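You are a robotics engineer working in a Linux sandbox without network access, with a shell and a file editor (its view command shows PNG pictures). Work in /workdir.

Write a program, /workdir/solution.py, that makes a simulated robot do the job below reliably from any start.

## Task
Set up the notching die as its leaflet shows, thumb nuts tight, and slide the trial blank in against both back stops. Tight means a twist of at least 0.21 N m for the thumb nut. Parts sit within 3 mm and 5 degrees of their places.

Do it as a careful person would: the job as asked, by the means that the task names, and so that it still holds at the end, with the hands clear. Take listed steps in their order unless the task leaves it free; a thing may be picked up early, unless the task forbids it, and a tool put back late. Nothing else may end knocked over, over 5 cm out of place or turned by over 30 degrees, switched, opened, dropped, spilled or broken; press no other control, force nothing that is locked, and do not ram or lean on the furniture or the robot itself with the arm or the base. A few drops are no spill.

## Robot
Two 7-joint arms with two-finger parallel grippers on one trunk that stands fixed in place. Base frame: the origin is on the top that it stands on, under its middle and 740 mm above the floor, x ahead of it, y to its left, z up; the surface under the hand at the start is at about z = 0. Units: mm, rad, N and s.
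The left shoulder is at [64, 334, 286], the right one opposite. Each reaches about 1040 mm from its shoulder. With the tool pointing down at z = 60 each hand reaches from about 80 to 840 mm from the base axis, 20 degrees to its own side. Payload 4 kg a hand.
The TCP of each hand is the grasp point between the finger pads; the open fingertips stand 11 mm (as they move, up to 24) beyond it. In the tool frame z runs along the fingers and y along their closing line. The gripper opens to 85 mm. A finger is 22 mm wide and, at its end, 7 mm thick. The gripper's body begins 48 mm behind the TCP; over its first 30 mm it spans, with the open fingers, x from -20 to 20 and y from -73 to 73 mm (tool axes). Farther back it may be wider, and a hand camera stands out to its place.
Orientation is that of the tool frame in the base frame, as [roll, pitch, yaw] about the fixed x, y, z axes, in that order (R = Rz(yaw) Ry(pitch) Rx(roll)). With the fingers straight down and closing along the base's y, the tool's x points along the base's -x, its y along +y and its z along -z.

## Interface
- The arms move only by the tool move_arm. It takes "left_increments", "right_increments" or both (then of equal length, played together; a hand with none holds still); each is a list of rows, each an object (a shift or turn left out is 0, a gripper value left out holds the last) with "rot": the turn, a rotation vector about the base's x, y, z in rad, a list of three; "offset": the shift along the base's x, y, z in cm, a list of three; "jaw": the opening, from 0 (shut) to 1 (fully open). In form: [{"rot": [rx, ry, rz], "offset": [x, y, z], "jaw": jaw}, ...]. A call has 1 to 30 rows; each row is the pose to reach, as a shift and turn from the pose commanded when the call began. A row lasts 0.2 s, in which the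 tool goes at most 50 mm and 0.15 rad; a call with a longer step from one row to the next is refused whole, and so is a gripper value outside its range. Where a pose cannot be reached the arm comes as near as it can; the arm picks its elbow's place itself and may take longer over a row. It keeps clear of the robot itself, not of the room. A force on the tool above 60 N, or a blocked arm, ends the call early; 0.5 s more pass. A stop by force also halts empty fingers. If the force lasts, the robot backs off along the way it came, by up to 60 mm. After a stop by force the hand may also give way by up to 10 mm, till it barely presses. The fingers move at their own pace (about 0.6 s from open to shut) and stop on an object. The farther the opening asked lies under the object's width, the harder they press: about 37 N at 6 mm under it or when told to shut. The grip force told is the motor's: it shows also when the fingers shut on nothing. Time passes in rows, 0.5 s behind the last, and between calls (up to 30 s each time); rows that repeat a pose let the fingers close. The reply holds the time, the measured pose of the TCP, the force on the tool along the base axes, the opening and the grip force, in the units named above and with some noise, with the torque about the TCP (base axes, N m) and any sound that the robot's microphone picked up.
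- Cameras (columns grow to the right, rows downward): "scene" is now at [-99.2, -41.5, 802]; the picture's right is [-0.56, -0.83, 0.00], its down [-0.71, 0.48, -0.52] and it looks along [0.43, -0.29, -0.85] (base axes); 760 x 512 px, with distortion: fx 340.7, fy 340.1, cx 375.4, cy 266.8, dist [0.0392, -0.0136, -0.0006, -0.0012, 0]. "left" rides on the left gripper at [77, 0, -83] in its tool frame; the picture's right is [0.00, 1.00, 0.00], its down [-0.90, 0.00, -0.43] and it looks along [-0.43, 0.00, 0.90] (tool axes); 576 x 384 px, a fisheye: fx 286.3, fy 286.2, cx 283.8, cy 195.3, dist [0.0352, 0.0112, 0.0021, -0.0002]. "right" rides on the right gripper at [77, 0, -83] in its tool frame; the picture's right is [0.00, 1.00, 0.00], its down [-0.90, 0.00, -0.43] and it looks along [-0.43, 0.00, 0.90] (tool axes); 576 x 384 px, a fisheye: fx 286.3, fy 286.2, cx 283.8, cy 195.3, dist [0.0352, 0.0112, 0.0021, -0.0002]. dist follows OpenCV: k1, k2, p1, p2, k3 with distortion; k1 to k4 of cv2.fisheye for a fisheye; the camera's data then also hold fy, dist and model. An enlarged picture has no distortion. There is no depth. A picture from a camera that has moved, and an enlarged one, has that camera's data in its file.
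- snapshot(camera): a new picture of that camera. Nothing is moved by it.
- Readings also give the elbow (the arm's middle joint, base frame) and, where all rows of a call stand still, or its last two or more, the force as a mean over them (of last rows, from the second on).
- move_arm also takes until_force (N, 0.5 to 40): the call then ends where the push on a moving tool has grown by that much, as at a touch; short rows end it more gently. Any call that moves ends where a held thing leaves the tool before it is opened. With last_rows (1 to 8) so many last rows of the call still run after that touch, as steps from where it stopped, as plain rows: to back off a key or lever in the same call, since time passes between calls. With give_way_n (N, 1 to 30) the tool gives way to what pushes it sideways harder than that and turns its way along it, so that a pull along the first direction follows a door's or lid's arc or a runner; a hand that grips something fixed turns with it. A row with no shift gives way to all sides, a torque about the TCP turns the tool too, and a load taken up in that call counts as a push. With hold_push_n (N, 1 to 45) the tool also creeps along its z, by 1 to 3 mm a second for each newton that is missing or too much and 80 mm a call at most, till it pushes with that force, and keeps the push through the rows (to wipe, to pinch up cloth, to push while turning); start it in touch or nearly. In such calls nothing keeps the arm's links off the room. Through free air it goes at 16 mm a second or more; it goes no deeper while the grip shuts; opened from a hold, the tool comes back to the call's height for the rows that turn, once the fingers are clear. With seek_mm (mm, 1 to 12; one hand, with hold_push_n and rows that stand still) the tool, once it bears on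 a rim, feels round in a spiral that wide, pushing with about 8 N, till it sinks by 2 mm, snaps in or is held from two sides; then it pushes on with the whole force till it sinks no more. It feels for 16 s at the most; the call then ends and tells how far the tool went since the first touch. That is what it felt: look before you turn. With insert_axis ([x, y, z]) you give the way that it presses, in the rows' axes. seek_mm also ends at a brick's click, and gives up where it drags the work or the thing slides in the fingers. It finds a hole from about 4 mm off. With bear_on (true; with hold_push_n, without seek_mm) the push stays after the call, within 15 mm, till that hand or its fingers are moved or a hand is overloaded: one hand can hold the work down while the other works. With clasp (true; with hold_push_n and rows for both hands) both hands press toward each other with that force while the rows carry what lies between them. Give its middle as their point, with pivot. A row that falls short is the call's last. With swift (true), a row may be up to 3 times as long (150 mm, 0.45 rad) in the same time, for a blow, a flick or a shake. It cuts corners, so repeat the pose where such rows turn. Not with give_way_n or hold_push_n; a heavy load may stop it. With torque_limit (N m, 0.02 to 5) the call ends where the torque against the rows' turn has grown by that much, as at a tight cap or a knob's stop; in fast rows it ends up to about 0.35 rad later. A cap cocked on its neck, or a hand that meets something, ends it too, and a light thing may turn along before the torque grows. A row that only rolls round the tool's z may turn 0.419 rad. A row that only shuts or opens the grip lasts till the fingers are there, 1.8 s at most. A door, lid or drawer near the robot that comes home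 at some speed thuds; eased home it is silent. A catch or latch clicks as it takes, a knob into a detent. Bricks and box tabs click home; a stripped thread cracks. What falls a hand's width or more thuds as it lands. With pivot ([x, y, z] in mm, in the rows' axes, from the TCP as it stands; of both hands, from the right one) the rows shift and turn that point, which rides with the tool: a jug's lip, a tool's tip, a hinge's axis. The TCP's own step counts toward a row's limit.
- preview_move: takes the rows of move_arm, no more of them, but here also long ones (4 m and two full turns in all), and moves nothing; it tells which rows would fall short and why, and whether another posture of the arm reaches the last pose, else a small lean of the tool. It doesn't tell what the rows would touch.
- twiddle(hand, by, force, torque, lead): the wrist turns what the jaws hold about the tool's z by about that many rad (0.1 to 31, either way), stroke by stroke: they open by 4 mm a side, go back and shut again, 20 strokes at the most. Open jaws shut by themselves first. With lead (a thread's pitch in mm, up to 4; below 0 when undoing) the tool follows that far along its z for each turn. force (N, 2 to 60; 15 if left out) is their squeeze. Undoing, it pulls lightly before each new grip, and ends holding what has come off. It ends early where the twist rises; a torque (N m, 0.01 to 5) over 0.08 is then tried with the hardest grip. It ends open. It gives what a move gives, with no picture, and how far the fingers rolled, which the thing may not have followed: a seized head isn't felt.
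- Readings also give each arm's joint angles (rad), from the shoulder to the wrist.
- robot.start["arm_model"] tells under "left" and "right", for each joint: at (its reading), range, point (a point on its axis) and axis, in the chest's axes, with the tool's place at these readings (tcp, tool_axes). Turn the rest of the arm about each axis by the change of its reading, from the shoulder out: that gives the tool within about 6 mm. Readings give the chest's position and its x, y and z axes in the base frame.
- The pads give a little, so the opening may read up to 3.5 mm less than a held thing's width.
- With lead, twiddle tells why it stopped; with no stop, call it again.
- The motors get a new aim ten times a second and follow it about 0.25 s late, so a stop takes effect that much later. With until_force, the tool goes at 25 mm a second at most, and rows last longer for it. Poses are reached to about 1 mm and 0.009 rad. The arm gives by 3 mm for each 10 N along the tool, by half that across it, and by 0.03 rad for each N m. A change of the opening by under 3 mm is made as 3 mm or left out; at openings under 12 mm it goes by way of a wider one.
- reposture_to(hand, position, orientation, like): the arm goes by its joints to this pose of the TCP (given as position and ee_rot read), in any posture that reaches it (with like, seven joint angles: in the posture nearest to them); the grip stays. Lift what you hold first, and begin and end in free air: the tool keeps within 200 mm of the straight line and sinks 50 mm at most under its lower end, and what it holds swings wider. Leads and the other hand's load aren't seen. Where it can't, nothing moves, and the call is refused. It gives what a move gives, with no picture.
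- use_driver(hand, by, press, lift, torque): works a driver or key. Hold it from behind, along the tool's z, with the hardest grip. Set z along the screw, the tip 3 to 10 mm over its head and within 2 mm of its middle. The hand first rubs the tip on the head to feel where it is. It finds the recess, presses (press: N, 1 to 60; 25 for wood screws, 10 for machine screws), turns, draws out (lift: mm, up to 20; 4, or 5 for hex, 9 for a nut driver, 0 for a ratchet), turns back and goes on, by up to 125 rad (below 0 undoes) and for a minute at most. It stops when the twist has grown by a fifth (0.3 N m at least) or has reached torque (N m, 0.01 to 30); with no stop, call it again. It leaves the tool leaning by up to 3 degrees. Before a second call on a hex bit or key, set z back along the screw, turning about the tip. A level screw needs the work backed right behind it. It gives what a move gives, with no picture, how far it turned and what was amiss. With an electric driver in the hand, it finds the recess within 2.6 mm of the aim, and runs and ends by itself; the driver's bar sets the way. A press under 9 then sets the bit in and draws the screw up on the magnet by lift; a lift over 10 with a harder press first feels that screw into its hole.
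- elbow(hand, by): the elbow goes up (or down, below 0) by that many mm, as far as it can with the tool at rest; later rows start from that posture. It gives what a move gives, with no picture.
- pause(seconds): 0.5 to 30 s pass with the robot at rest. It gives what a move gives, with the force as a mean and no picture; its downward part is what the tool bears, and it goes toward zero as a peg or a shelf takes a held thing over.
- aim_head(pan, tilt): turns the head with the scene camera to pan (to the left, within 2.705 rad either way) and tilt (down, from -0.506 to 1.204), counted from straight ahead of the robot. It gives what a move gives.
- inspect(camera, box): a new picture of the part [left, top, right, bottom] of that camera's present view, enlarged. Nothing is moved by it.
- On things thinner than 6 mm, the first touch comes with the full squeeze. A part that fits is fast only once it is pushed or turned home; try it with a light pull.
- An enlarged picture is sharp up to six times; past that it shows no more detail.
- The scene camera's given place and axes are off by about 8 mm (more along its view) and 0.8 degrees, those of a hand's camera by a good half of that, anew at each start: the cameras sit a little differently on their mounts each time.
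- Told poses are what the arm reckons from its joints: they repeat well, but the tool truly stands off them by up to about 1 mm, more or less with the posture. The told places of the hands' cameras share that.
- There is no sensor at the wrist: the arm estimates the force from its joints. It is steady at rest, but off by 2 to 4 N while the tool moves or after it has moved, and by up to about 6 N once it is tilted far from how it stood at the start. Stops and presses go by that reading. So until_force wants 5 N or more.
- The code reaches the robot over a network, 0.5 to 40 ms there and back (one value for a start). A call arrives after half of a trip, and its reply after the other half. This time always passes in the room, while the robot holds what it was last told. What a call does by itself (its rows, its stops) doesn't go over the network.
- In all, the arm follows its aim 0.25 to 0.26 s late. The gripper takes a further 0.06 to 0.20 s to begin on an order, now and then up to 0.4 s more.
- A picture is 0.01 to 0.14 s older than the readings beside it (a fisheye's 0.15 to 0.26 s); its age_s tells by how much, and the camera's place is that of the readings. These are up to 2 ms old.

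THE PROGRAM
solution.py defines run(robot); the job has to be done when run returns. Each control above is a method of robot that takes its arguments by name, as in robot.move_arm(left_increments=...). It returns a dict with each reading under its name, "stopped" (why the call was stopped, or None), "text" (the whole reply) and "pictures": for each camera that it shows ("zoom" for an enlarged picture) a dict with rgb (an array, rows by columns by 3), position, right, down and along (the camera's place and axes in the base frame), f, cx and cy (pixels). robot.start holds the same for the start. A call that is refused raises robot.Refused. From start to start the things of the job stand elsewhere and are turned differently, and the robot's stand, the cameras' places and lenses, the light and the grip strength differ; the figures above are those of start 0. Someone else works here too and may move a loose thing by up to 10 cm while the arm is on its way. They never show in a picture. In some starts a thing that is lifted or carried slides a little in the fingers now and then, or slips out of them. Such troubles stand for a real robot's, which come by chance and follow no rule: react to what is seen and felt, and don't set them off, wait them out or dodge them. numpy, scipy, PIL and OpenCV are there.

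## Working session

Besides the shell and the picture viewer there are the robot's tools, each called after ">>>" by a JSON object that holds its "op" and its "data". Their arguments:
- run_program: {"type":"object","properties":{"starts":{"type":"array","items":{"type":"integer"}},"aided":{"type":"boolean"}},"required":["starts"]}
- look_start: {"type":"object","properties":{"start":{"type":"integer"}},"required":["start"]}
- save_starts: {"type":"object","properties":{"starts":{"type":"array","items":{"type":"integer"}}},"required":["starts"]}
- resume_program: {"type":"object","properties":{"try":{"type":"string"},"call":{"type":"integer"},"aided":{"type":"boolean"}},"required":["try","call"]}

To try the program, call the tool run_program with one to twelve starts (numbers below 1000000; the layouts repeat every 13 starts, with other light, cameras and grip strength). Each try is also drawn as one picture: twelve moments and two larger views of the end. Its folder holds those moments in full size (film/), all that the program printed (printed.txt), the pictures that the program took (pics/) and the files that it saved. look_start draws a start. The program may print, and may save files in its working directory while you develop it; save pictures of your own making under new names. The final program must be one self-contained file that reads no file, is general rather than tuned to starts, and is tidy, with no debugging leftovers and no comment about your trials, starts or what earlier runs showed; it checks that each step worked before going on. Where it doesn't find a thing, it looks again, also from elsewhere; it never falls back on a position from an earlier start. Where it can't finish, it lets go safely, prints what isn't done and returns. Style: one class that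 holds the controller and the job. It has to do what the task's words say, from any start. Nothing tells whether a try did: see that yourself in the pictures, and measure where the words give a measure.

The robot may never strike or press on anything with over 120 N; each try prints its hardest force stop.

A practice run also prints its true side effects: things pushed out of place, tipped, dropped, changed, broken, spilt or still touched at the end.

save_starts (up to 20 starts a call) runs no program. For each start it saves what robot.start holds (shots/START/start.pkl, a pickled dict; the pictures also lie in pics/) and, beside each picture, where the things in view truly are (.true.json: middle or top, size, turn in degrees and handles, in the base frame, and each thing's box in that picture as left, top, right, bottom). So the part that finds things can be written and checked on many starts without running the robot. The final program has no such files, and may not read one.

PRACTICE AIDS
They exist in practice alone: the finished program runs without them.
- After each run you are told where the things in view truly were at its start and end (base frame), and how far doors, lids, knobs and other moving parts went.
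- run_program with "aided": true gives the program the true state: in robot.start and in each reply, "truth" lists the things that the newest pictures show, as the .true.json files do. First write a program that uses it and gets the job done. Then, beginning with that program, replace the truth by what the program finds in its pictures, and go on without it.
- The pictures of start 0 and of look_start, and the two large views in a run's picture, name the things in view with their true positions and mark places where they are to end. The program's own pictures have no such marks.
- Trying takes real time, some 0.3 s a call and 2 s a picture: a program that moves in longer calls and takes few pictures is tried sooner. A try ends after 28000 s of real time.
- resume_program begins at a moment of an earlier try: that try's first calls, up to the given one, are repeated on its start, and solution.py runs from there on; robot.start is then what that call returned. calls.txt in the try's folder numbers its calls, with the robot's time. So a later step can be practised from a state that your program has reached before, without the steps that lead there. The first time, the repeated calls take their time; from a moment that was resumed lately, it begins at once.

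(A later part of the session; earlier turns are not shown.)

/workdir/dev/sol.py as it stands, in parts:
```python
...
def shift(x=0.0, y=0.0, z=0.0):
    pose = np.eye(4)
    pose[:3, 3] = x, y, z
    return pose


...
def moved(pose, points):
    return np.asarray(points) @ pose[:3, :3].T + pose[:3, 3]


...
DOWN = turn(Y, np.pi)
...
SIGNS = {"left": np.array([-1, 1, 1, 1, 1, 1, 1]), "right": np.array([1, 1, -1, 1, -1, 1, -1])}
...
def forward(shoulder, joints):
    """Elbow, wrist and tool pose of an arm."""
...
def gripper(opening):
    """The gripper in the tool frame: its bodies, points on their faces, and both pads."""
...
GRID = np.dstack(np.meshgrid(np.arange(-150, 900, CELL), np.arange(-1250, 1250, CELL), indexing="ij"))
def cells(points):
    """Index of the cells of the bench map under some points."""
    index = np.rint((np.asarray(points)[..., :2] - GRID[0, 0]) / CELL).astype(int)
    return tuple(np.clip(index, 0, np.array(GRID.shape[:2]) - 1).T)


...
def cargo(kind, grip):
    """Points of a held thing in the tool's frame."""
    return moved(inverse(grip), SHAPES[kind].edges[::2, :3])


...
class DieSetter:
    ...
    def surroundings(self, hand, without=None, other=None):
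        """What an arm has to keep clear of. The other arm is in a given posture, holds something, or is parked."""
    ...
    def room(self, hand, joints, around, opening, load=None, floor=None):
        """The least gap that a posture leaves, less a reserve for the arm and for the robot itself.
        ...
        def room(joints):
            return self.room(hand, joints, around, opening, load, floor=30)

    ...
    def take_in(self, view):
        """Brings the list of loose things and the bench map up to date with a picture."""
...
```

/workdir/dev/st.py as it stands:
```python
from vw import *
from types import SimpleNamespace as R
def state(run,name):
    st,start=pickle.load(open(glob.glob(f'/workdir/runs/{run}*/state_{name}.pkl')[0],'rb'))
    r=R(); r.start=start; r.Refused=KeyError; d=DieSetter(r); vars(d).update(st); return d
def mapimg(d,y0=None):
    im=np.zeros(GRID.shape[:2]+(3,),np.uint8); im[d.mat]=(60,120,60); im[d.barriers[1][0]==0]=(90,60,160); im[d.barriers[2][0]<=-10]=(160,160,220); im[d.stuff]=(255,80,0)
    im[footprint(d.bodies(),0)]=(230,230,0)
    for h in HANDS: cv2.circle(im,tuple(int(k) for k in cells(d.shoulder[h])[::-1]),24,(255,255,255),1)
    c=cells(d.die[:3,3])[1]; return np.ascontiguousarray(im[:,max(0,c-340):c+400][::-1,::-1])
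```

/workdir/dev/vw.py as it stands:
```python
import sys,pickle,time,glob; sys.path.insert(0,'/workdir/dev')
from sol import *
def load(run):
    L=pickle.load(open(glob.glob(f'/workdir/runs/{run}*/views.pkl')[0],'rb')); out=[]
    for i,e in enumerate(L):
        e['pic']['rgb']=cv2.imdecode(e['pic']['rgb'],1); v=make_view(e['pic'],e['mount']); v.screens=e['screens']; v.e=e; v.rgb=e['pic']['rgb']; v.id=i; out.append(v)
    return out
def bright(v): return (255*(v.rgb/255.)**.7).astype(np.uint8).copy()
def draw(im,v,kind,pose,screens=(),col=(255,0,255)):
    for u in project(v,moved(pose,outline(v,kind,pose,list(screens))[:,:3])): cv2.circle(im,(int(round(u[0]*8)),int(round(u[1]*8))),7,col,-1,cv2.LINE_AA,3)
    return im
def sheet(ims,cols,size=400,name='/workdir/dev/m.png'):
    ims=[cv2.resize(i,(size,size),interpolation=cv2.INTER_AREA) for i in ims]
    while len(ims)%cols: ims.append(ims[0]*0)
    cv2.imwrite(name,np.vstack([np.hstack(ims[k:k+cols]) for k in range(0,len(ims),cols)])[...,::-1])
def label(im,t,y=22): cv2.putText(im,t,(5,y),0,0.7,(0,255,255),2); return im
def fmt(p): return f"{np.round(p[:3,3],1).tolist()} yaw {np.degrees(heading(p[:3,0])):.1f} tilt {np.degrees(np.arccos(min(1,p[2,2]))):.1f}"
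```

View /workdir/dev/m2.png

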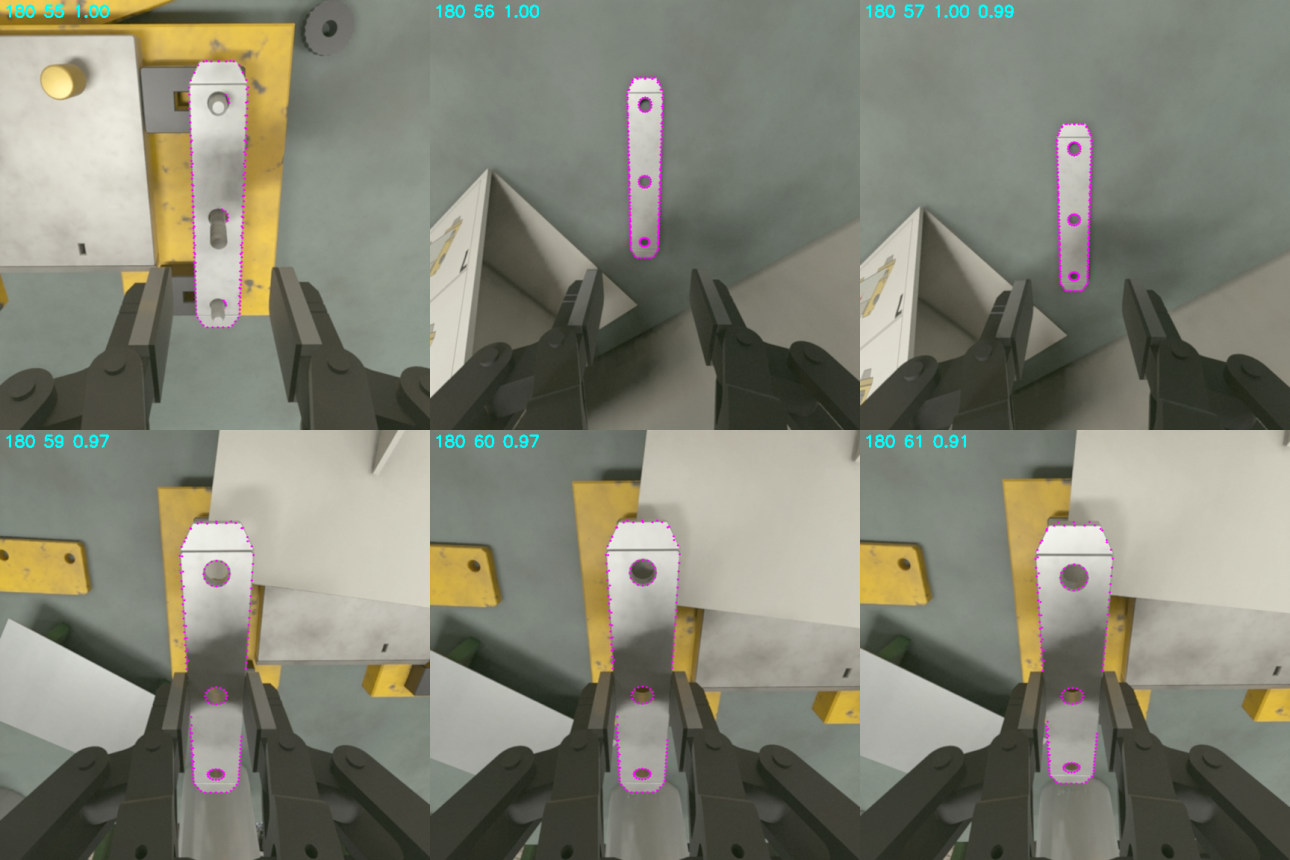

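View /workdir/dev/m3.png

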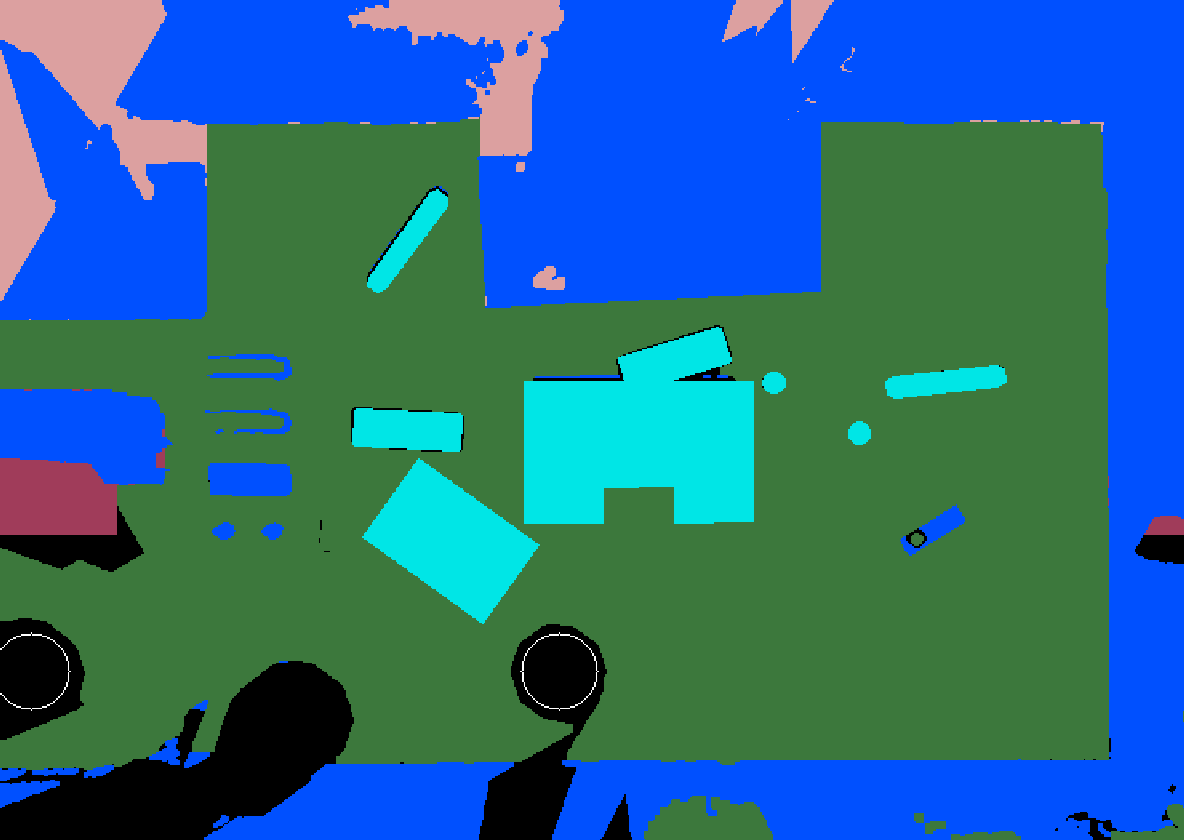

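```bash
cd /workdir/dev && cat p1_geo.py
```

```text
"""Sets up the notching die as its leaflet shows and slides the trial blank in.

Lengths are in mm, angles in rad, poses are 4 x 4 matrices in the base frame. The die's own
frame lies on the bench midway between the two studs, with x towards the back stops.
"""
import re
from contextlib import suppress
from functools import lru_cache
from itertools import product
from types import SimpleNamespace

import cv2
import numpy as np
from scipy import ndimage
from scipy.optimize import least_squares
from scipy.sparse import coo_matrix
from scipy.sparse.csgraph import dijkstra
from scipy.spatial import ConvexHull
from scipy.spatial.transform import Rotation

# ---------------------------------------------------------------------------- rigid motions

X, Y, Z = np.eye(3)


def turn(axis, angle=1.0):
    pose = np.eye(4)
    pose[:3, :3] = cv2.Rodrigues(np.asarray(axis, float) * angle)[0]
    return pose


def shift(x=0.0, y=0.0, z=0.0):
    pose = np.eye(4)
    pose[:3, 3] = x, y, z
    return pose


def inverse(pose):
    return np.linalg.inv(pose)


def moved(pose, points):
    return np.asarray(points) @ pose[:3, :3].T + pose[:3, 3]


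def nudge(vector):
    """The pose for a shift and a rotation vector, given as six numbers."""
    return shift(*vector[:3]) @ turn(vector[3:])


def difference(start, end):
    """Shift and rotation vector, in base axes, that lead from one pose to another."""
    spin = Rotation.from_matrix(end[:3, :3] @ start[:3, :3].T).as_rotvec()
    return np.r_[end[:3, 3] - start[:3, 3], spin]


def advanced(pose, vector):
    """The pose after a shift and a turn about its own origin, both in base axes."""
    result = turn(vector[3:]) @ pose
    result[:3, 3] = pose[:3, 3] + vector[:3]
    return result


def apart(one, other):
    """Distance and angle between two poses."""
    vector = difference(one, other)
    return np.linalg.norm(vector[:3]), np.linalg.norm(vector[3:])


def heading(vector):
    return np.arctan2(vector[1], vector[0])


def wrap(angle):
    return (angle + np.pi) % (2 * np.pi) - np.pi


DOWN = turn(Y, np.pi)

# ---------------------------------------------------------------------------- shapes


def solid(corners):
    """A convex body: its corners and its bounding planes, whose normals point outwards."""
    corners = np.asarray(corners, float)
    planes = np.unique(ConvexHull(corners).equations.round(6), axis=0)
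    middle = corners.mean(0)
    return SimpleNamespace(corners=corners, planes=planes, middle=middle,
                           reach=np.linalg.norm(corners - middle, axis=1).max())


def placed(bodies, pose):
    back = inverse(pose)
    return [SimpleNamespace(corners=moved(pose, body.corners), planes=body.planes @ back,
                            middle=moved(pose, body.middle), reach=body.reach) for body in bodies]


def rod(start, end, radius):
    across = np.linalg.svd([np.subtract(end, start)])[2][1:]
    return solid([point + spoke for point in (start, end) for spoke in circle(0, 0, radius, 10) @ across])


def prism(outline, low, high):
    return solid([(x, y, z) for x, y in outline for z in (low, high)])


def rectangle(x0, x1, y0, y1):
    return [(x0, y0), (x1, y0), (x1, y1), (x0, y1)]


def circle(x, y, radius, count=16):
    angles = np.arange(count) * 2 * np.pi / count
    return np.c_[x + radius * np.cos(angles), y + radius * np.sin(angles)]


def bevelled(x, y, dx, dy):
    """A rectangle of half sizes x and y with its corners cut by dx and dy."""
    half = [(x - dx, -y), (x, dy - y), (x, y - dy), (x - dx, y)]
    return half + [(-a, -b) for a, b in half]


def line(start, end, step):
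    """Points along an edge, each followed by the edge's direction."""
    start, end = np.asarray(start, float), np.asarray(end, float)
    length = np.linalg.norm(end - start)
    count = max(1, round(length / step))
    points = start + np.outer((np.arange(count) + 0.5) / count, end - start)
    return np.c_[points, np.tile((end - start) / length, (count, 1))]


def loop(outline, z, step=3.0):
    ring = [(x, y, z) for x, y in outline]
    return np.vstack([line(a, b, step) for a, b in zip(ring, ring[1:] + ring[:1])])


def rim(x, y, radius, z, count=16):
    spokes = circle(0, 0, 1, count)
    return np.c_[circle(x, y, radius, count), np.full(count, z),
                 -spokes[:, 1], spokes[:, 0], np.zeros(count)]


def shape(bodies, edges, barrels=()):
    """Bodies, sharp edges and upright cylinders (x, y, radius, low, high) of a thing."""
    corners = np.vstack([body.corners for body in bodies])
    return SimpleNamespace(bodies=bodies, edges=np.vstack(edges), barrels=barrels,
                           middle=(corners.min(0) + corners.max(0)) / 2,
                           size=corners.max(0) - corners.min(0))


def slab(outline, height, holes, step=3.0):
    """A flat part with its origin in the middle of its underside."""
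    edges = [loop(outline, height - 0.4, step), loop(outline, 0.3, 2 * step)]
    return shape([prism(outline, 0, height)], edges + holes)


SHOE_TOP, PLATE_TOP, PIN_TOP, STUD_TOP = 50.0, 64.0, 84.0, 98.0
PIN_X, PIN_Y, STOP_X, STOP_Y = 57.0, 106.5, 67.0, 40.0
SHANK = 12.5


def die_shape():
    bodies = [prism(rectangle(-40, 90, -45, 45), 30, SHOE_TOP - 1),
              prism(rectangle(-33.5, 84.5, -70, 70), SHOE_TOP, PLATE_TOP),
              prism(rectangle(-41, -33, -70, 70), SHOE_TOP, PLATE_TOP - 3)]
    edges = [loop(rectangle(-33.5, 84.5, -70, 70), PLATE_TOP - 0.2, 5),
             loop([(-85, 45), (-85, 143), (90, 143), (90, -143), (-85, -143), (-85, -45),
                   (-40, -45), (-40, 45)], SHOE_TOP - 2, 6)]
    barrels = []
    for side in (1, -1):
        bodies.append(prism(rectangle(-85, 90, 45 * side, 143 * side), 30, SHOE_TOP - 1))
        edges.append(rim(STOP_X, STOP_Y * side, 4.65, PLATE_TOP))
        for x, radius, tip, top in ((-PIN_X, 4, 2.4, PIN_TOP), (PIN_X, 4, 2.4, PIN_TOP),
                                    (0, 3.7, 3, STUD_TOP)):
            bodies.append(solid([(*p, z) for r, z in ((radius, SHOE_TOP), (radius, top - 4), (tip, top))
                                 for p in circle(x, PIN_Y * side, r, 8)]))
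            edges.append(rim(x, PIN_Y * side, tip, top, 12))
            barrels.append((x, PIN_Y * side, radius, SHOE_TOP + 4, PIN_TOP - 5))
    return shape(bodies, edges, barrels)


SHAPES = {
    "die": die_shape(),
    "insert": slab(bevelled(24, 15, 1, 1), 14, [rim(11.5, 0, 4.75, z, 20) for z in (0.2, 13.8)]
                   + [loop(rectangle(-9.3, 2.5, -4.4, 4.4), z, 1.5) for z in (0.2, 13.8)], 2),
    "gauge": slab(bevelled(74, 13, 9, 5), 8, [rim(-PIN_X, 0, 4.7, 7.8), rim(0, 0, 5.1, 7.8),
                                              rim(PIN_X, 0, 4.7, 7.8)]),
    "stripper": slab(bevelled(68, 23, 3, 3), 10, [rim(-PIN_X, 10, 4.6, 9.8, 24), rim(0, 10, 4.8, 9.8, 24),
                                                  rim(PIN_X, 10, 4.6, 9.8, 24)]),
    "nut": shape([prism(circle(0, 0, 9.7), 0, 5), prism(circle(0, 0, 13.6, 24), 5, 15)],
                 [rim(0, 0, 13.6, 15, 48), rim(0, 0, 13.6, 5, 48), rim(0, 0, 9.4, 0.2, 32),
                  rim(0, 0, 4.35, 15, 24), rim(0, 0, 4.35, 0, 24)],
                 [(0, 0, 13.9, 6, 14), (0, 0, 9.7, 1, 4)]),
    "stop": shape([prism(circle(0, 0, 4), 0, SHANK), prism(circle(0, 0, 7), SHANK, 29)],
                  [rim(0, 0, 6.7, 28.6, 32), rim(0, 0, 6.7, SHANK + 0.3, 24), rim(0, 0, 3.6, 0.3, 16)],
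                  [(0, 0, 4, 1.5, SHANK - 0.5), (0, 0, 7, SHANK + 1.5, 27.5)]),
    "blank": shape([prism(rectangle(-60, 60, -92.5, 92.5), 0, 1)],
                   [loop(rectangle(-60, 60, -92.5, 92.5), 0.7, 4)]),
    "stand": shape([prism(rectangle(-40, 40, -70, 70), 0, 40)],
                   [loop(rectangle(-40, 40, -70, 70), 40, 4)]),
}

# ---------------------------------------------------------------------------- the robot

HANDS = ("left", "right")
UPPER_ARM, FOREARM, WRIST = 420.8, 314.4, 309.5
SIGNS = {"left": np.array([-1, 1, 1, 1, 1, 1, 1]), "right": np.array([1, 1, -1, 1, -1, 1, -1])}
LIMITS = np.array([3.054, 2.199, 3.054, 2.53, 3.054, 2.042, 3.054])
SWEEP = np.array([30, 30, 20, 25, 12, 15, 6])
CAMERA = shift(77, 0, -83) @ turn(Y, -0.4447) @ turn(Z, np.pi / 2)
OPEN = 85.0
TRUNK = [((0, 0, 0), (0, 0, 20), 58), ((35, 0, 125), (-60, 0, 110), 40),
         ((0, 0, 60), (-125, 0, 760), 30), ((-150, 0, 800), (-150, 0, 860), 110)]


def forward(shoulder, joints):
    """Elbow, wrist and tool pose of an arm."""
    q = joints
    upper = shift(*shoulder) @ turn(Z, q[0]) @ turn(Y, q[1]) @ turn(Z, q[2]) @ shift(z=UPPER_ARM)
    fore = upper @ turn(Y, q[3]) @ shift(z=FOREARM)
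    tool = fore @ turn(Z, q[4]) @ turn(Y, q[5]) @ turn(Z, q[6] + np.pi) @ shift(z=WRIST)
    return upper[:3, 3], fore[:3, 3], tool


def links(shoulder, joints):
    """Column, upper arm, forearm and wrist of an arm, each as its two ends and its radius."""
    elbow, wrist, tool = forward(shoulder, joints)
    return [(shoulder * (1, 1, 0), shoulder, 48), (shoulder, elbow, 50), (elbow, wrist, 44),
            (wrist, moved(tool, (0, 0, -140)), 44)]


def ball_joint(pose):
    """The two sets of angles about z, y and z that make up a rotation."""
    lean = np.arccos(np.clip(pose[2, 2], -1, 1))
    if lean < 1e-4:
        return [np.array([heading(pose[:3, 0]), 0, 0])]
    first, last = heading(pose[:3, 2]), np.arctan2(pose[2, 1], -pose[2, 0])
    return [np.array([first, lean, last]), wrap(np.array([first + np.pi, -lean, last + np.pi]))]


def postures(shoulder, tool, swivels=np.linspace(-0.9, 0.9, 7)):
    """Sets of joint angles that reach a tool pose with the elbow swung that far from the top."""
    reach = tool[:3, 3] - WRIST * tool[:3, 2] - shoulder
    span = np.linalg.norm(reach)
    if not 200 < span < UPPER_ARM + FOREARM - 8:
        return []
    bend = np.arccos((span ** 2 - UPPER_ARM ** 2 - FOREARM ** 2) / (2 * UPPER_ARM * FOREARM))
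    lead = np.arctan2(FOREARM * np.sin(bend), UPPER_ARM + FOREARM * np.cos(bend))
    aimed, flange = turn(Z, heading(reach)) @ turn(Y, np.arccos(reach[2] / span)), tool @ turn(Z, np.pi)
    found = []
    for swivel in swivels:
        upper = aimed @ turn(Z, swivel) @ turn(Y, -lead)
        wrists = ball_joint((upper @ turn(Y, bend)).T @ flange)
        found += [np.r_[arm, bend, wrist] for arm in ball_joint(upper) for wrist in wrists]
    return sorted((q for q in found if allowed(q, 0.07)), key=strain)


def allowed(joints, margin):
    """Whether the joints are within their ranges, and the arm is neither bent over backwards nor inside out."""
    return (abs(joints) < LIMITS - margin).all() and joints[1] > -0.9 and abs(joints[2]) < 1.7 and joints[3] > 0


def strain(joints):
    """How awkward a posture is: rolled links, and joints near their ends."""
    return 0.5 * (abs(joints[2]) + abs(joints[4])) + 3 * np.maximum(0, abs(joints) - LIMITS + 0.3).sum()


def between(start, end):
    """Postures on the straight way between two, about a finger's width apart."""
    return np.linspace(start, end, int(np.linalg.norm((end - start) * SWEEP)) + 3)[1:-1]


def shortest(nodes, free):
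    """The shortest chain of postures from the first to the second that passes only free ones, or None."""
    lengths = np.linalg.norm((np.array(nodes)[:, None] - nodes) * (1.5, 2, 1, 1.5, 1, 1, 1), axis=2) + 0.2
    passable = set()
    while True:
        previous, chain = dijkstra(lengths, indices=1, return_predecessors=True)[1], [0]
        if previous[0] < 0:
            return None
        while chain[-1] != 1:
            chain.append(previous[chain[-1]])
        for edge in set(zip(chain, chain[1:])) - passable:
            steps = between(nodes[edge[0]], nodes[edge[1]])
            if not all(map(free, steps[np.argsort(np.arange(len(steps)) * 0.618 % 1)])):
                lengths[edge] = lengths[edge[::-1]] = 0
                break
            passable.add(edge)
        else:
            return [nodes[k] for k in chain]


def explored(start, goal, hints, free, effort):
    """A free chain of postures, found by growing a tree from each end till the two meet, or None."""
    def grow(tree, target):
        chain = tree[np.linalg.norm((np.array([chain[-1] for chain in tree]) - target) * SWEEP, axis=1).argmin()]
        steps = [*between(chain[-1], target), target]
        count = next((k for k, joints in enumerate(steps) if not free(joints)), len(steps))
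        if count:
            tree.append(chain + [steps[count - 1]])
        return tree[-1] if count else chain

    trees, random = [[[start]], [[goal]]], np.random.default_rng(0)
    for _ in range(effort):
        this, that = sorted(trees, key=lambda tree: len(tree) * random.uniform(0.3, 1))
        near = this[random.integers(len(this))][-1] if random.random() < 0.7 else random.choice(hints)
        one = grow(this, near + random.normal(0, 0.6 * random.random(), 7))
        other = grow(that, one[-1])
        if other[-1] is one[-1]:
            nodes = (one + other[-2::-1])[::1 if one[0] is start else -1]
            return shortest([start, goal] + nodes[1:-1], free) or nodes
    return None


def fingertip(opening):
    """How far the fingertips stand beyond the TCP."""
    return np.sqrt(57.5 ** 2 - (opening / 2 - 5.7) ** 2) - 33


@lru_cache(maxsize=None)
def gripper(opening):
    """The gripper in the tool frame: its bodies, points on their faces, and both pads."""
    def bar(start, end, thickness, width):
        along = np.subtract(end, start)
        frame = shift(0, *start) @ turn(X, -np.arctan2(*along))
        return frame, (-width, width), (-thickness, thickness), (-4, np.linalg.norm(along) + 4), 8

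    pad, tip = opening / 2, fingertip(opening)
    swing = 0.699 - np.arcsin((pad - 5.7) / 57.5)
    knuckle = np.array([30.6 + 31.7 * np.cos(swing - 0.12), -83.5 + 31.7 * np.sin(swing - 0.12)])
    inner, outer = np.array([pad + 7.5, tip - 44]), np.array([pad + 24.5, tip - 51])
    boxes = []
    for side in (1, -1):
        mirror = np.array([side, 1])
        boxes += [(np.eye(4), (-11, 11), (side * pad, side * (pad + 7)), (tip - 38, tip), 5.5),
                  (np.eye(4), (-9, 9), (side * (pad + 7), side * (pad + 13)), (tip - 44, tip - 6), 6),
                  bar(inner * mirror, outer * mirror, 7, 13.5),
                  bar(outer * mirror, knuckle * mirror, 7, 14),
                  bar(inner * mirror, np.array([13.2, -77.5]) * mirror, 6, 19.5)]
    boxes += [(np.eye(4), (-20, 20), (-24, 24), (-70, -48), 12),
              (np.eye(4), (-22, 22), (-44, 44), (-100, -68), 15),
              (np.eye(4), (-56, -30), (-19, 19), (-124, -88), 13),
              (np.eye(4), (64, 99), (-14, 14), (-118, -80), 12),
              (np.eye(4), (38, 80), (-46, 46), (-182, -140), 15)]
    bodies, points = [], []
    for frame, *spans, step in boxes:
        ticks = [np.linspace(a, b, int(np.ceil(abs(b - a) / step)) + 1) for a, b in spans]
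        grid = np.array(list(product(*ticks)))
        on_face = np.any([np.isin(grid[:, k], spans[k]) for k in range(3)], axis=0)
        points.append(moved(frame, grid[on_face]))
        bodies.append(solid(moved(frame, list(product(*spans)))))
    return SimpleNamespace(bodies=bodies[:-2], points=np.vstack(points))


def segment_distance(points, start, end):
    start, along = np.asarray(start, float), np.subtract(end, start)
    share = np.clip((points - start) @ along / (along @ along), 0, 1)
    return np.linalg.norm(points - start - np.outer(share, along), axis=1)
```

```bash
cd /workdir && ls shots | head -30; python3 - <<'E'
import json,glob
for s in range(13):
    seen=set()
    for f in glob.glob(f'/workdir/shots/{s}/pics/*.true.json')+glob.glob(f'/workdir/shots/{s}/*.true.json'):
        t=json.load(open(f))
        t=t if isinstance(t,list) else t.get('things',t)
        for o in t:
            if 'leaflet' in o['name'] and o['name'] not in seen:
                seen.add(o['name']); print(s,{k:v for k,v in o.items() if k!='box'})
E
cd dev; cat > t40.py <<'E'
from st import *
d=state('023_start180','gauge')
a=np.array([0.31, 0.71, -0.04, 1.2, 0.03, 1.23, 2.15])*SIGNS['right']; b=np.array([0.04, 0.11, 0.02, 2.23, -0.0, 0.8, -0.02])*SIGNS['right']
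grip=shift(0,0,24.9)@DOWN
ar=d.surroundings('right'); ar.bodies=[]
for q in np.linspace(a,b,13):
    t=forward(d.shoulder['right'],q)[2]
    pts=moved(t,gripper(26).points); ld=moved(t,cargo('gauge',grip))
    print(t[:3,3].round(), 'room',round(d.room('right',q,ar,26,cargo('gauge',grip),floor=30),1),'miny grip',pts[pts[:,1].argmin()].round(),'load',ld[ld[:,1].argmin()].round())
E
python3 t40.py
```

```text
0
1
10
11
12
13
14
15
16
17
18
19
2
20
21
22
23
24
25
26
27
28
29
3
30
31
32
4
5
6
1 {'name': 'die leaflet', 'centre': [603.0, 149.0, 133.0], 'size': [420.0, 193.0, 265.0], 'yaw': -87.0, 'tilt': 0, 'foot_top_z': [0.0, 265.0]}
3 {'name': 'clamping leaflet', 'centre': [547.0, 170.0, 133.0], 'size': [420.0, 193.0, 265.0], 'yaw': -90.0, 'tilt': 0, 'foot_top_z': [0.0, 265.0]}
4 {'name': 'die leaflet', 'centre': [629.0, 182.0, 133.0], 'size': [420.0, 193.0, 265.0], 'yaw': -89.0, 'tilt': 0, 'foot_top_z': [0.0, 265.0]}
6 {'name': 'die leaflet', 'centre': [613.0, 149.0, 133.0], 'size': [420.0, 193.0, 265.0], 'yaw': -90.0, 'tilt': 0, 'foot_top_z': [0.0, 265.0]}
8 {'name': 'die leaflet', 'centre': [630.0, 170.0, 133.0], 'size': [420.0, 193.0, 265.0], 'yaw': -90.0, 'tilt': 0, 'foot_top_z': [0.0, 265.0]}
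9 {'name': 'die leaflet', 'centre': [630.0, 170.0, 133.0], 'size': [420.0, 193.0, 265.0], 'yaw': -90.0, 'tilt': 0, 'foot_top_z': [0.0, 265.0]}
10 {'name': 'die leaflet', 'centre': [626.0, 158.0, 133.0], 'size': [420.0, 193.0, 265.0], 'yaw': -89.0, 'tilt': 0, 'foot_top_z': [0.0, 265.0]}
12 {'name': 'die leaflet', 'centre': [621.0, 97.0, 133.0], 'size': [420.0, 193.0, 265.0], 'yaw': -90.0, 'tilt': 0, 'foot_top_z': [0.0, 265.0]}
[ 601. -145.  191.] room 28.0 miny grip [ 572. -207.  261.] load [ 654. -196.  174.]
[ 586. -165.  194.] room 0.0 miny grip [ 545. -220.  264.] load [ 627. -225.  177.]
[ 570. -184.  196.] room -10.0 miny grip [ 580. -242.  284.] load [ 598. -252.  179.]
[ 552. -203.  197.] room -10.0 miny grip [ 550. -261.  286.] load [ 569. -275.  173.]
[ 532. -221.  198.] room -0.0 miny grip [ 519. -278.  286.] load [ 535. -295.  174.]
[ 511. -238.  198.] room 12.4 miny grip [ 524. -295.  286.] load [ 509. -312.  174.]
[ 489. -254.  197.] room 34.0 miny grip [ 490. -312.  285.] load [ 471. -326.  173.]
[ 466. -269.  195.] room 55.1 miny grip [ 454. -326.  284.] load [ 437. -336.  178.]
[ 441. -283.  193.] room 58.0 miny grip [ 481. -338.  264.] load [ 399. -343.  176.]
[ 415. -295.  190.] room 55.1 miny grip [ 443. -357.  260.] load [ 362. -345.  173.]
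[ 389. -307.  186.] room 60.0 miny grip [ 403. -373.  257.] load [ 333. -345.  169.]
[ 361. -317.  181.] room 84.0 miny grip [ 361. -385.  252.] load [ 299. -342.  164.]
[ 333. -325.  176.] room 114.0 miny grip [ 319. -392.  246.] load [ 277. -338.  151.]
```

```bash
cd /workdir/dev; cat vw.py; cat > t41.py <<'E'
from st import *
d=state('023_start180','gauge'); V=load('023_start180')
a=np.array([0.31, 0.71, -0.04, 1.2, 0.03, 1.23, 2.15])*SIGNS['right']; b=np.array([0.04, 0.11, 0.02, 2.23, -0.0, 0.8, -0.02])*SIGNS['right']
grip=shift(0,0,24.9)@DOWN
for i in (51,56,57):
    d.take_in(V[i])
    ar=d.surroundings('right'); ar.bodies=[]
    print(i,[round(d.room('right',q,ar,26,cargo('gauge',grip),floor=30),1) for q in np.linspace(a,b,13)])
im=mapimg(d); cv2.imwrite('m3.png',cv2.resize(im,None,fx=1.6,fy=1.6,interpolation=cv2.INTER_NEAREST))
E
python3 t41.py; sed -n 327,341p ../runs/023_start180/trace.txt | cut -c1-100 | grep view; cat p2b_det.py | head -90
```

```text
import sys,pickle,time,glob; sys.path.insert(0,'/workdir/dev')
from sol import *
def load(run):
    L=pickle.load(open(glob.glob(f'/workdir/runs/{run}*/views.pkl')[0],'rb')); out=[]
    for i,e in enumerate(L):
        e['pic']['rgb']=cv2.imdecode(e['pic']['rgb'],1); v=make_view(e['pic'],e['mount']); v.screens=e['screens']; v.e=e; v.rgb=e['pic']['rgb']; v.id=i; out.append(v)
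    return out
def bright(v): return (255*(v.rgb/255.)**.7).astype(np.uint8).copy()
def draw(im,v,kind,pose,screens=(),col=(255,0,255)):
    for u in project(v,moved(pose,outline(v,kind,pose,list(screens))[:,:3])): cv2.circle(im,(int(round(u[0]*8)),int(round(u[1]*8))),7,col,-1,cv2.LINE_AA,3)
    return im
def sheet(ims,cols,size=400,name='/workdir/dev/m.png'):
    ims=[cv2.resize(i,(size,size),interpolation=cv2.INTER_AREA) for i in ims]
    while len(ims)%cols: ims.append(ims[0]*0)
    cv2.imwrite(name,np.vstack([np.hstack(ims[k:k+cols]) for k in range(0,len(ims),cols)])[...,::-1])
def label(im,t,y=22): cv2.putText(im,t,(5,y),0,0.7,(0,255,255),2); return im
def fmt(p): return f"{np.round(p[:3,3],1).tolist()} yaw {np.degrees(heading(p[:3,0])):.1f} tilt {np.degrees(np.arccos(min(1,p[2,2]))):.1f}"
51 [np.float64(28.0), np.float64(0.0), np.float64(-10.0), np.float64(-10.0), np.float64(-0.0), np.float64(12.4), np.float64(34.0), np.float64(55.1), np.float64(58.0), np.float64(55.1), np.float64(60.0), np.float64(84.0), np.float64(114.0)]
56 [np.float64(28.0), np.float64(0.0), np.float64(-10.0), np.float64(-10.0), np.float64(1.6), np.float64(12.8), np.float64(34.0), np.float64(55.5), np.float64(58.0), np.float64(55.1), np.float64(60.0), np.float64(84.0), np.float64(114.0)]
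57 [np.float64(37.2), np.float64(39.5), np.float64(54.0), np.float64(32.8), np.float64(25.6), np.float64(49.9), np.float64(52.7), np.float64(60.8), np.float64(65.1), np.float64(66.0), np.float64(69.9), np.float64(89.2), np.float64(116.0)]
  view 51 right eye [ 433. -889.  207.]
  view 52 right eye [ 431. -890.  142.]


def silhouette(view, bodies, grow):
    """The pixels that some bodies cover, and those within grow pixels of them."""
    mask = np.zeros(view.image.shape[:2], np.uint8)
    for body in bodies:
        depth = moved(inverse(view.eye), body.corners)[:, 2] - 10
        front, back = body.corners[depth > 0], body.corners[depth <= 0]
        if len(front):
            share = depth[depth > 0, None] / (depth[depth > 0, None] - depth[depth <= 0])
            cuts = front[:, None] + share[..., None] * (back - front[:, None])
            pixels = project(view, np.vstack([front, cuts.reshape(-1, 3)])).clip(-3e4, 3e4)
            cv2.fillConvexPoly(mask, cv2.convexHull(pixels.round().astype(np.int32)), 1)
    return cv2.dilate(mask, np.ones((2 * grow + 1,) * 2)) > 0


def overhead(view, layer, height):
    """A layer of a picture, laid on the bench map as if all it shows were at one height."""
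    local = inverse(view.eye)[:3] @ [[0, CELL, GRID[0, 0, 0]], [CELL, 0, GRID[0, 0, 1]], [0, 0, height], [0, 0, 1]]
    lens = np.array([[view.f, 0, view.centre[0]], [0, view.f, view.centre[1]], [0, 0, 1]])
    plan = cv2.warpPerspective(layer.astype(np.float32), lens @ local, GRID.shape[1::-1],
                               flags=cv2.INTER_LINEAR | cv2.WARP_INVERSE_MAP)
    rows, columns = np.ogrid[:plan.shape[0], :plan.shape[1]]
    return plan * (local[2, 0] * columns + local[2, 1] * rows + local[2, 2] > 0)


def colours(view, shown):
    """Which pixels show the green mat, and which something yellow, pale or dark."""
    red, green, blue = cv2.split(cv2.GaussianBlur(view.image, (0, 0), 1.0))
    greenness, warmth, light = green - (red + blue) / 2, red - blue, (red + green + blue) / 3
    cool = shown & (warmth < np.percentile(warmth[shown], 15) + 0.25)
    lit = cool & (light > np.median(light[cool]) - 0.5)
    level = np.percentile(greenness[lit], 70)
    likely = lit & (abs(greenness - level) < 0.03)

    def above_mat(layer):
        weight, total = (cv2.blur(np.float32(likely * value), (121, 121)) for value in (1, layer))
        return layer - (total + 0.02 * np.median(layer[likely])) / (weight + 0.02)

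    greenness, warmth, light = map(above_mat, (greenness, warmth, light))
    grey = ((greenness < -0.025) | (light > 0.35) | (light < -0.65)) & (warmth < 0.22)
    return {"mat": ~grey & (warmth < 0.1), "yellow": (warmth > 0.45) & (greenness > 0),
            "pale": grey & (light > -0.1), "dark": grey & (light < 0.2)}


def looks(colour, filled, least, height, turns, outlines, near, far):
    """How a thing shows from above.

    Its colour fills a share of its outlines, which lie at a height, and is absent from a band
    between near and far round them. A sighting has to match by at least a given amount.
    """
    return SimpleNamespace(colour=colour, filled=filled, least=least, height=height, turns=turns,
                           outlines=outlines, near=near, far=far)


def grounded(kind, spin):
    """The pose in which a part that is turned so rests on the bench, with its main body over the origin."""
    bodies = placed(SHAPES[kind].bodies, spin)
    return shift(*-bodies[-1].middle[:2], -min(body.corners[:, 2].min() for body in bodies)) @ spin


HALF_TURN = range(0, 180, 6)
YAWS = np.arange(12) * np.pi / 6
ROUND = ("nut", "stop")
HOLDER_FLOOR, HOLDER_TOP, STAND_TOP = 5.0, 18.0, SHAPES["stand"].size[2]
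TUMBLED = {kind: [grounded(kind, turn(Y, angle)) for angle in (np.pi / 2, np.pi)] for kind in ROUND}
TUMBLED["insert"] = [grounded("insert", turn(X, np.pi / 2))]
LOOKS = {
    "die": looks("yellow", 1, 0.7, SHOE_TOP, range(-60, 61, 6),
                 [rectangle(-83, 88, 74 * side, 141 * side) for side in (1, -1)], 8, 30),
    "blank": looks("pale", 0.98, 0.86, 1, HALF_TURN, [rectangle(-58, 58, -90, 90)], 6, 20),
    "stripper": looks("yellow", 0.9, 0.7, 7, HALF_TURN, [rectangle(-66, 66, -21, 21)], 7, 16),
    "gauge": looks("pale", 0.7, 0.68, 8, HALF_TURN, [rectangle(-70, 70, -11, 11)], 5, 14),
    "insert": looks("dark", 0.7, 0.62, 14, range(0, 180, 10), [rectangle(-22, 22, -13, 13)], 5, 14),
    "nut": looks("dark", 0.7, 0.62, 15, [0], [circle(0, 0, 12)], 5, 14),
    "stop": looks("yellow", 0.62, 0.62, 20, [0], [circle(0, 0, 4.5)], 16, 22),
}


@lru_cache(maxsize=None)
def stencil(kind, degrees):
    """Weights that count a colour for a thing within its outline and against it just outside."""
    outlines, near, far = LOOKS[kind].outlines, LOOKS[kind].near, LOOKS[kind].far
    size = int(np.linalg.norm(np.vstack(outlines), axis=1).max() + far) // int(CELL) + 2
    inside = np.zeros((2 * size + 1,) * 2, np.uint8)
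    for corners in outlines:
        spots = np.array(corners) @ turn(Z, np.radians(degrees))[:2, :2].T / CELL + size
        cv2.fillConvexPoly(inside, np.rint(spots[:, ::-1] * 16).astype(np.int32), 1, shift=4)
    around = (distance_to(inside > 0) > near) & (distance_to(inside > 0) <= far)
    return ((inside / inside.sum() - around / around.sum()) / 2).astype(np.float32)
```

View /workdir/dev/m3.png

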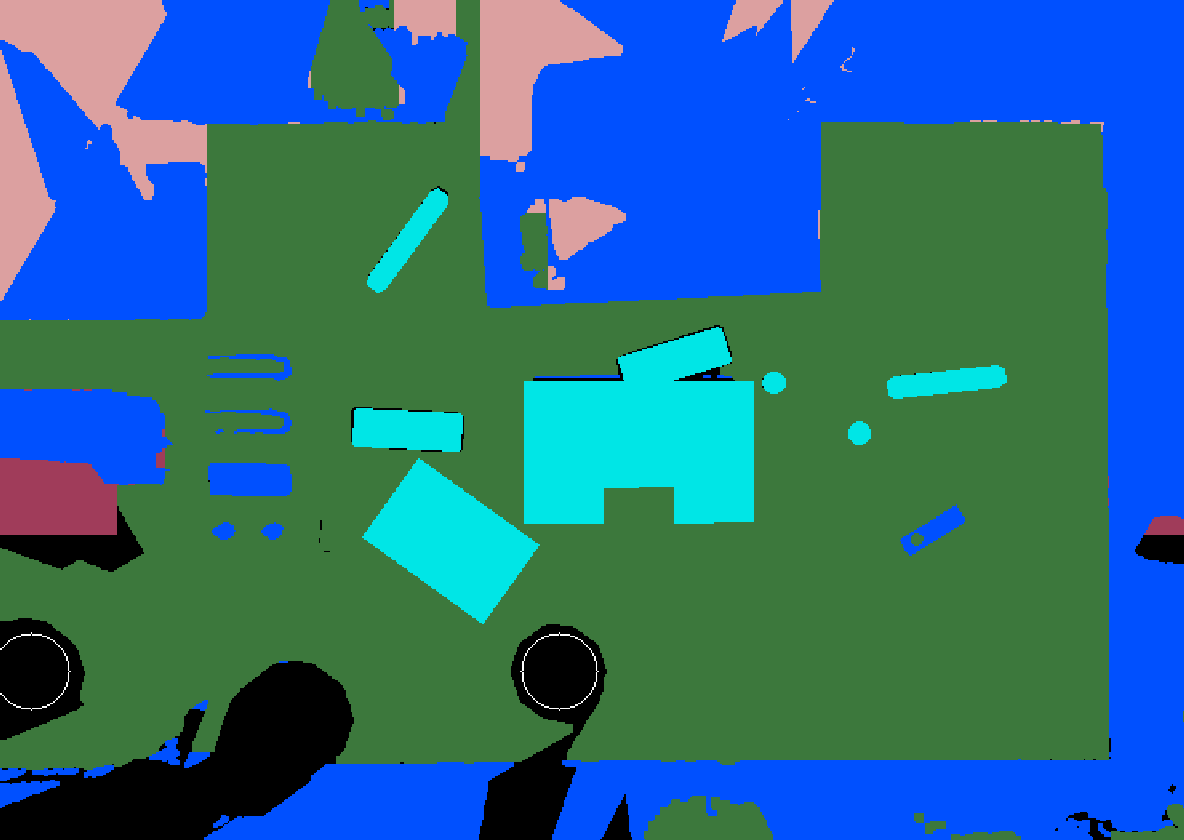

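```bash
cd /workdir/dev; cat > t42.py <<'E'
from st import *
import os
x,y=GRID[...,0],GRID[0,:,1]
for p in sorted(glob.glob('/workdir/runs/02[23]*/state_insert.pkl'))+sorted(glob.glob('/workdir/runs/019*/state_insert.pkl')):
    run=p.split('/')[-2]; out=[]
    for name in ('insert','blank'):
        if not os.path.exists(f'/workdir/runs/{run}/state_{name}.pkl'): continue
        d=state(run,name); m=(d.barriers[2][0]<=-10)
        for lim in (225,260) if name=='insert' else (260,):
            cols=(m&(x<d.die[0,3]+lim)).any(0); lab,n=ndimage.label(cols); c=cells(d.die[:3,3])[1]; k=lab[c]
            ys=y[lab==k]-d.die[1,3]; fr=x[m[:,lab==k].argmax(0),0]-d.die[0,3]
            out.append(f"{name}{lim}: {ys.min():.0f}..{ys.max():.0f} w{np.ptp(ys):.0f} fr {np.percentile(fr,10):.0f}-{np.percentile(fr,90):.0f}")
    print(run,int(run[-3:])%13,' | '.join(out))
E
python3 t42.py
```

```text
022_start156 0 insert225: -220..208 w428 fr 183-197 | insert260: -228..210 w438 fr 183-197 | blank260: -228..210 w438 fr 183-213
022_start157 1 insert225: -231..187 w418 fr 172-192 | insert260: -231..189 w420 fr 172-192 | blank260: -231..189 w420 fr 172-192
022_start159 3 insert225: -178..248 w426 fr 199-203 | insert260: -188..248 w436 fr 199-203 | blank260: -82..248 w330 fr 199-203
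022_start161 5 insert225: -150..184 w334 fr 198-200 | insert260: -154..186 w340 fr 198-200 | blank260: -154..186 w340 fr 198-200
022_start167 11 insert225: -227..193 w420 fr 188-202 | insert260: -227..193 w420 fr 188-202 | blank260: -67..193 w260 fr 188-196
022_start168 12 insert225: -289..137 w426 fr 195-198 | insert260: -295..137 w432 fr 195-199 | blank260: -287..135 w422 fr 197-199
023_start172 3 insert225: -170..252 w422 fr 198-200 | insert260: -170..254 w424 fr 198-200 | blank260: -90..248 w338 fr 200-200
023_start175 6 insert225: -229..189 w418 fr 190-190 | insert260: -229..189 w418 fr 190-190 | blank260: -229..29 w258 fr 190-246
023_start176 7 insert225: -362..90 w452 fr 192-206 | insert260: -392..90 w482 fr 192-216 | blank260: -328..90 w418 fr 192-212
023_start178 9 insert225: -210..208 w418 fr 206-208 | insert260: -210..208 w418 fr 206-208 | blank260: -586..550 w1136 fr 274-420
023_start179 10 insert225: -221..193 w414 fr 203-207 | insert260: -221..193 w414 fr 203-207 | blank260: -221..193 w414 fr 203-207
023_start180 11 insert225: -227..193 w420 fr 186-202 | insert260: -227..195 w422 fr 186-202
019_start143 0 insert225: -220..206 w426 fr 183-197 | insert260: -228..208 w436 fr 183-197 | blank260: -228..208 w436 fr 185-197
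019_start145 2 insert225: -212..206 w418 fr 199-205 | insert260: -214..206 w420 fr 199-205 | blank260: -212..204 w416 fr 199-205
019_start146 3 insert225: -171..251 w422 fr 198-208 | insert260: -171..253 w424 fr 198-208
019_start147 4 insert225: -197..219 w416 fr 202-212 | insert260: -197..221 w418 fr 202-212 | blank260: -585..541 w1126 fr 312-467
019_start148 5 insert225: -240..182 w422 fr 198-200 | insert260: -250..184 w434 fr 198-200 | blank260: -230..70 w300 fr 200-202
019_start149 6 insert225: -228..188 w416 fr 189-193 | insert260: -228..188 w416 fr 189-193 | blank260: -120..62 w182 fr 189-191
019_start150 7 insert225: -248..88 w336 fr 192-206 | insert260: -392..88 w480 fr 192-240 | blank260: -392..88 w480 fr 196-240
019_start151 8 insert225: -209..209 w418 fr 205-207 | insert260: -211..209 w420 fr 205-207 | blank260: -587..541 w1128 fr 286-417
019_start152 9 insert225: -209..207 w416 fr 205-205 | insert260: -209..207 w416 fr 205-205 | blank260: -585..539 w1124 fr 299-419
019_start153 10 insert225: -222..194 w416 fr 202-204 | insert260: -222..194 w416 fr 202-204 | blank260: -222..194 w416 fr 202-204
019_start154 11 insert225: -227..193 w420 fr 187-203 | insert260: -227..193 w420 fr 187-203 | blank260: -19..63 w82 fr 195-197
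019_start155 12 insert225: -282..134 w416 fr 196-200 | insert260: -282..134 w416 fr 196-200 | blank260: -280..134 w414 fr 200-228
```

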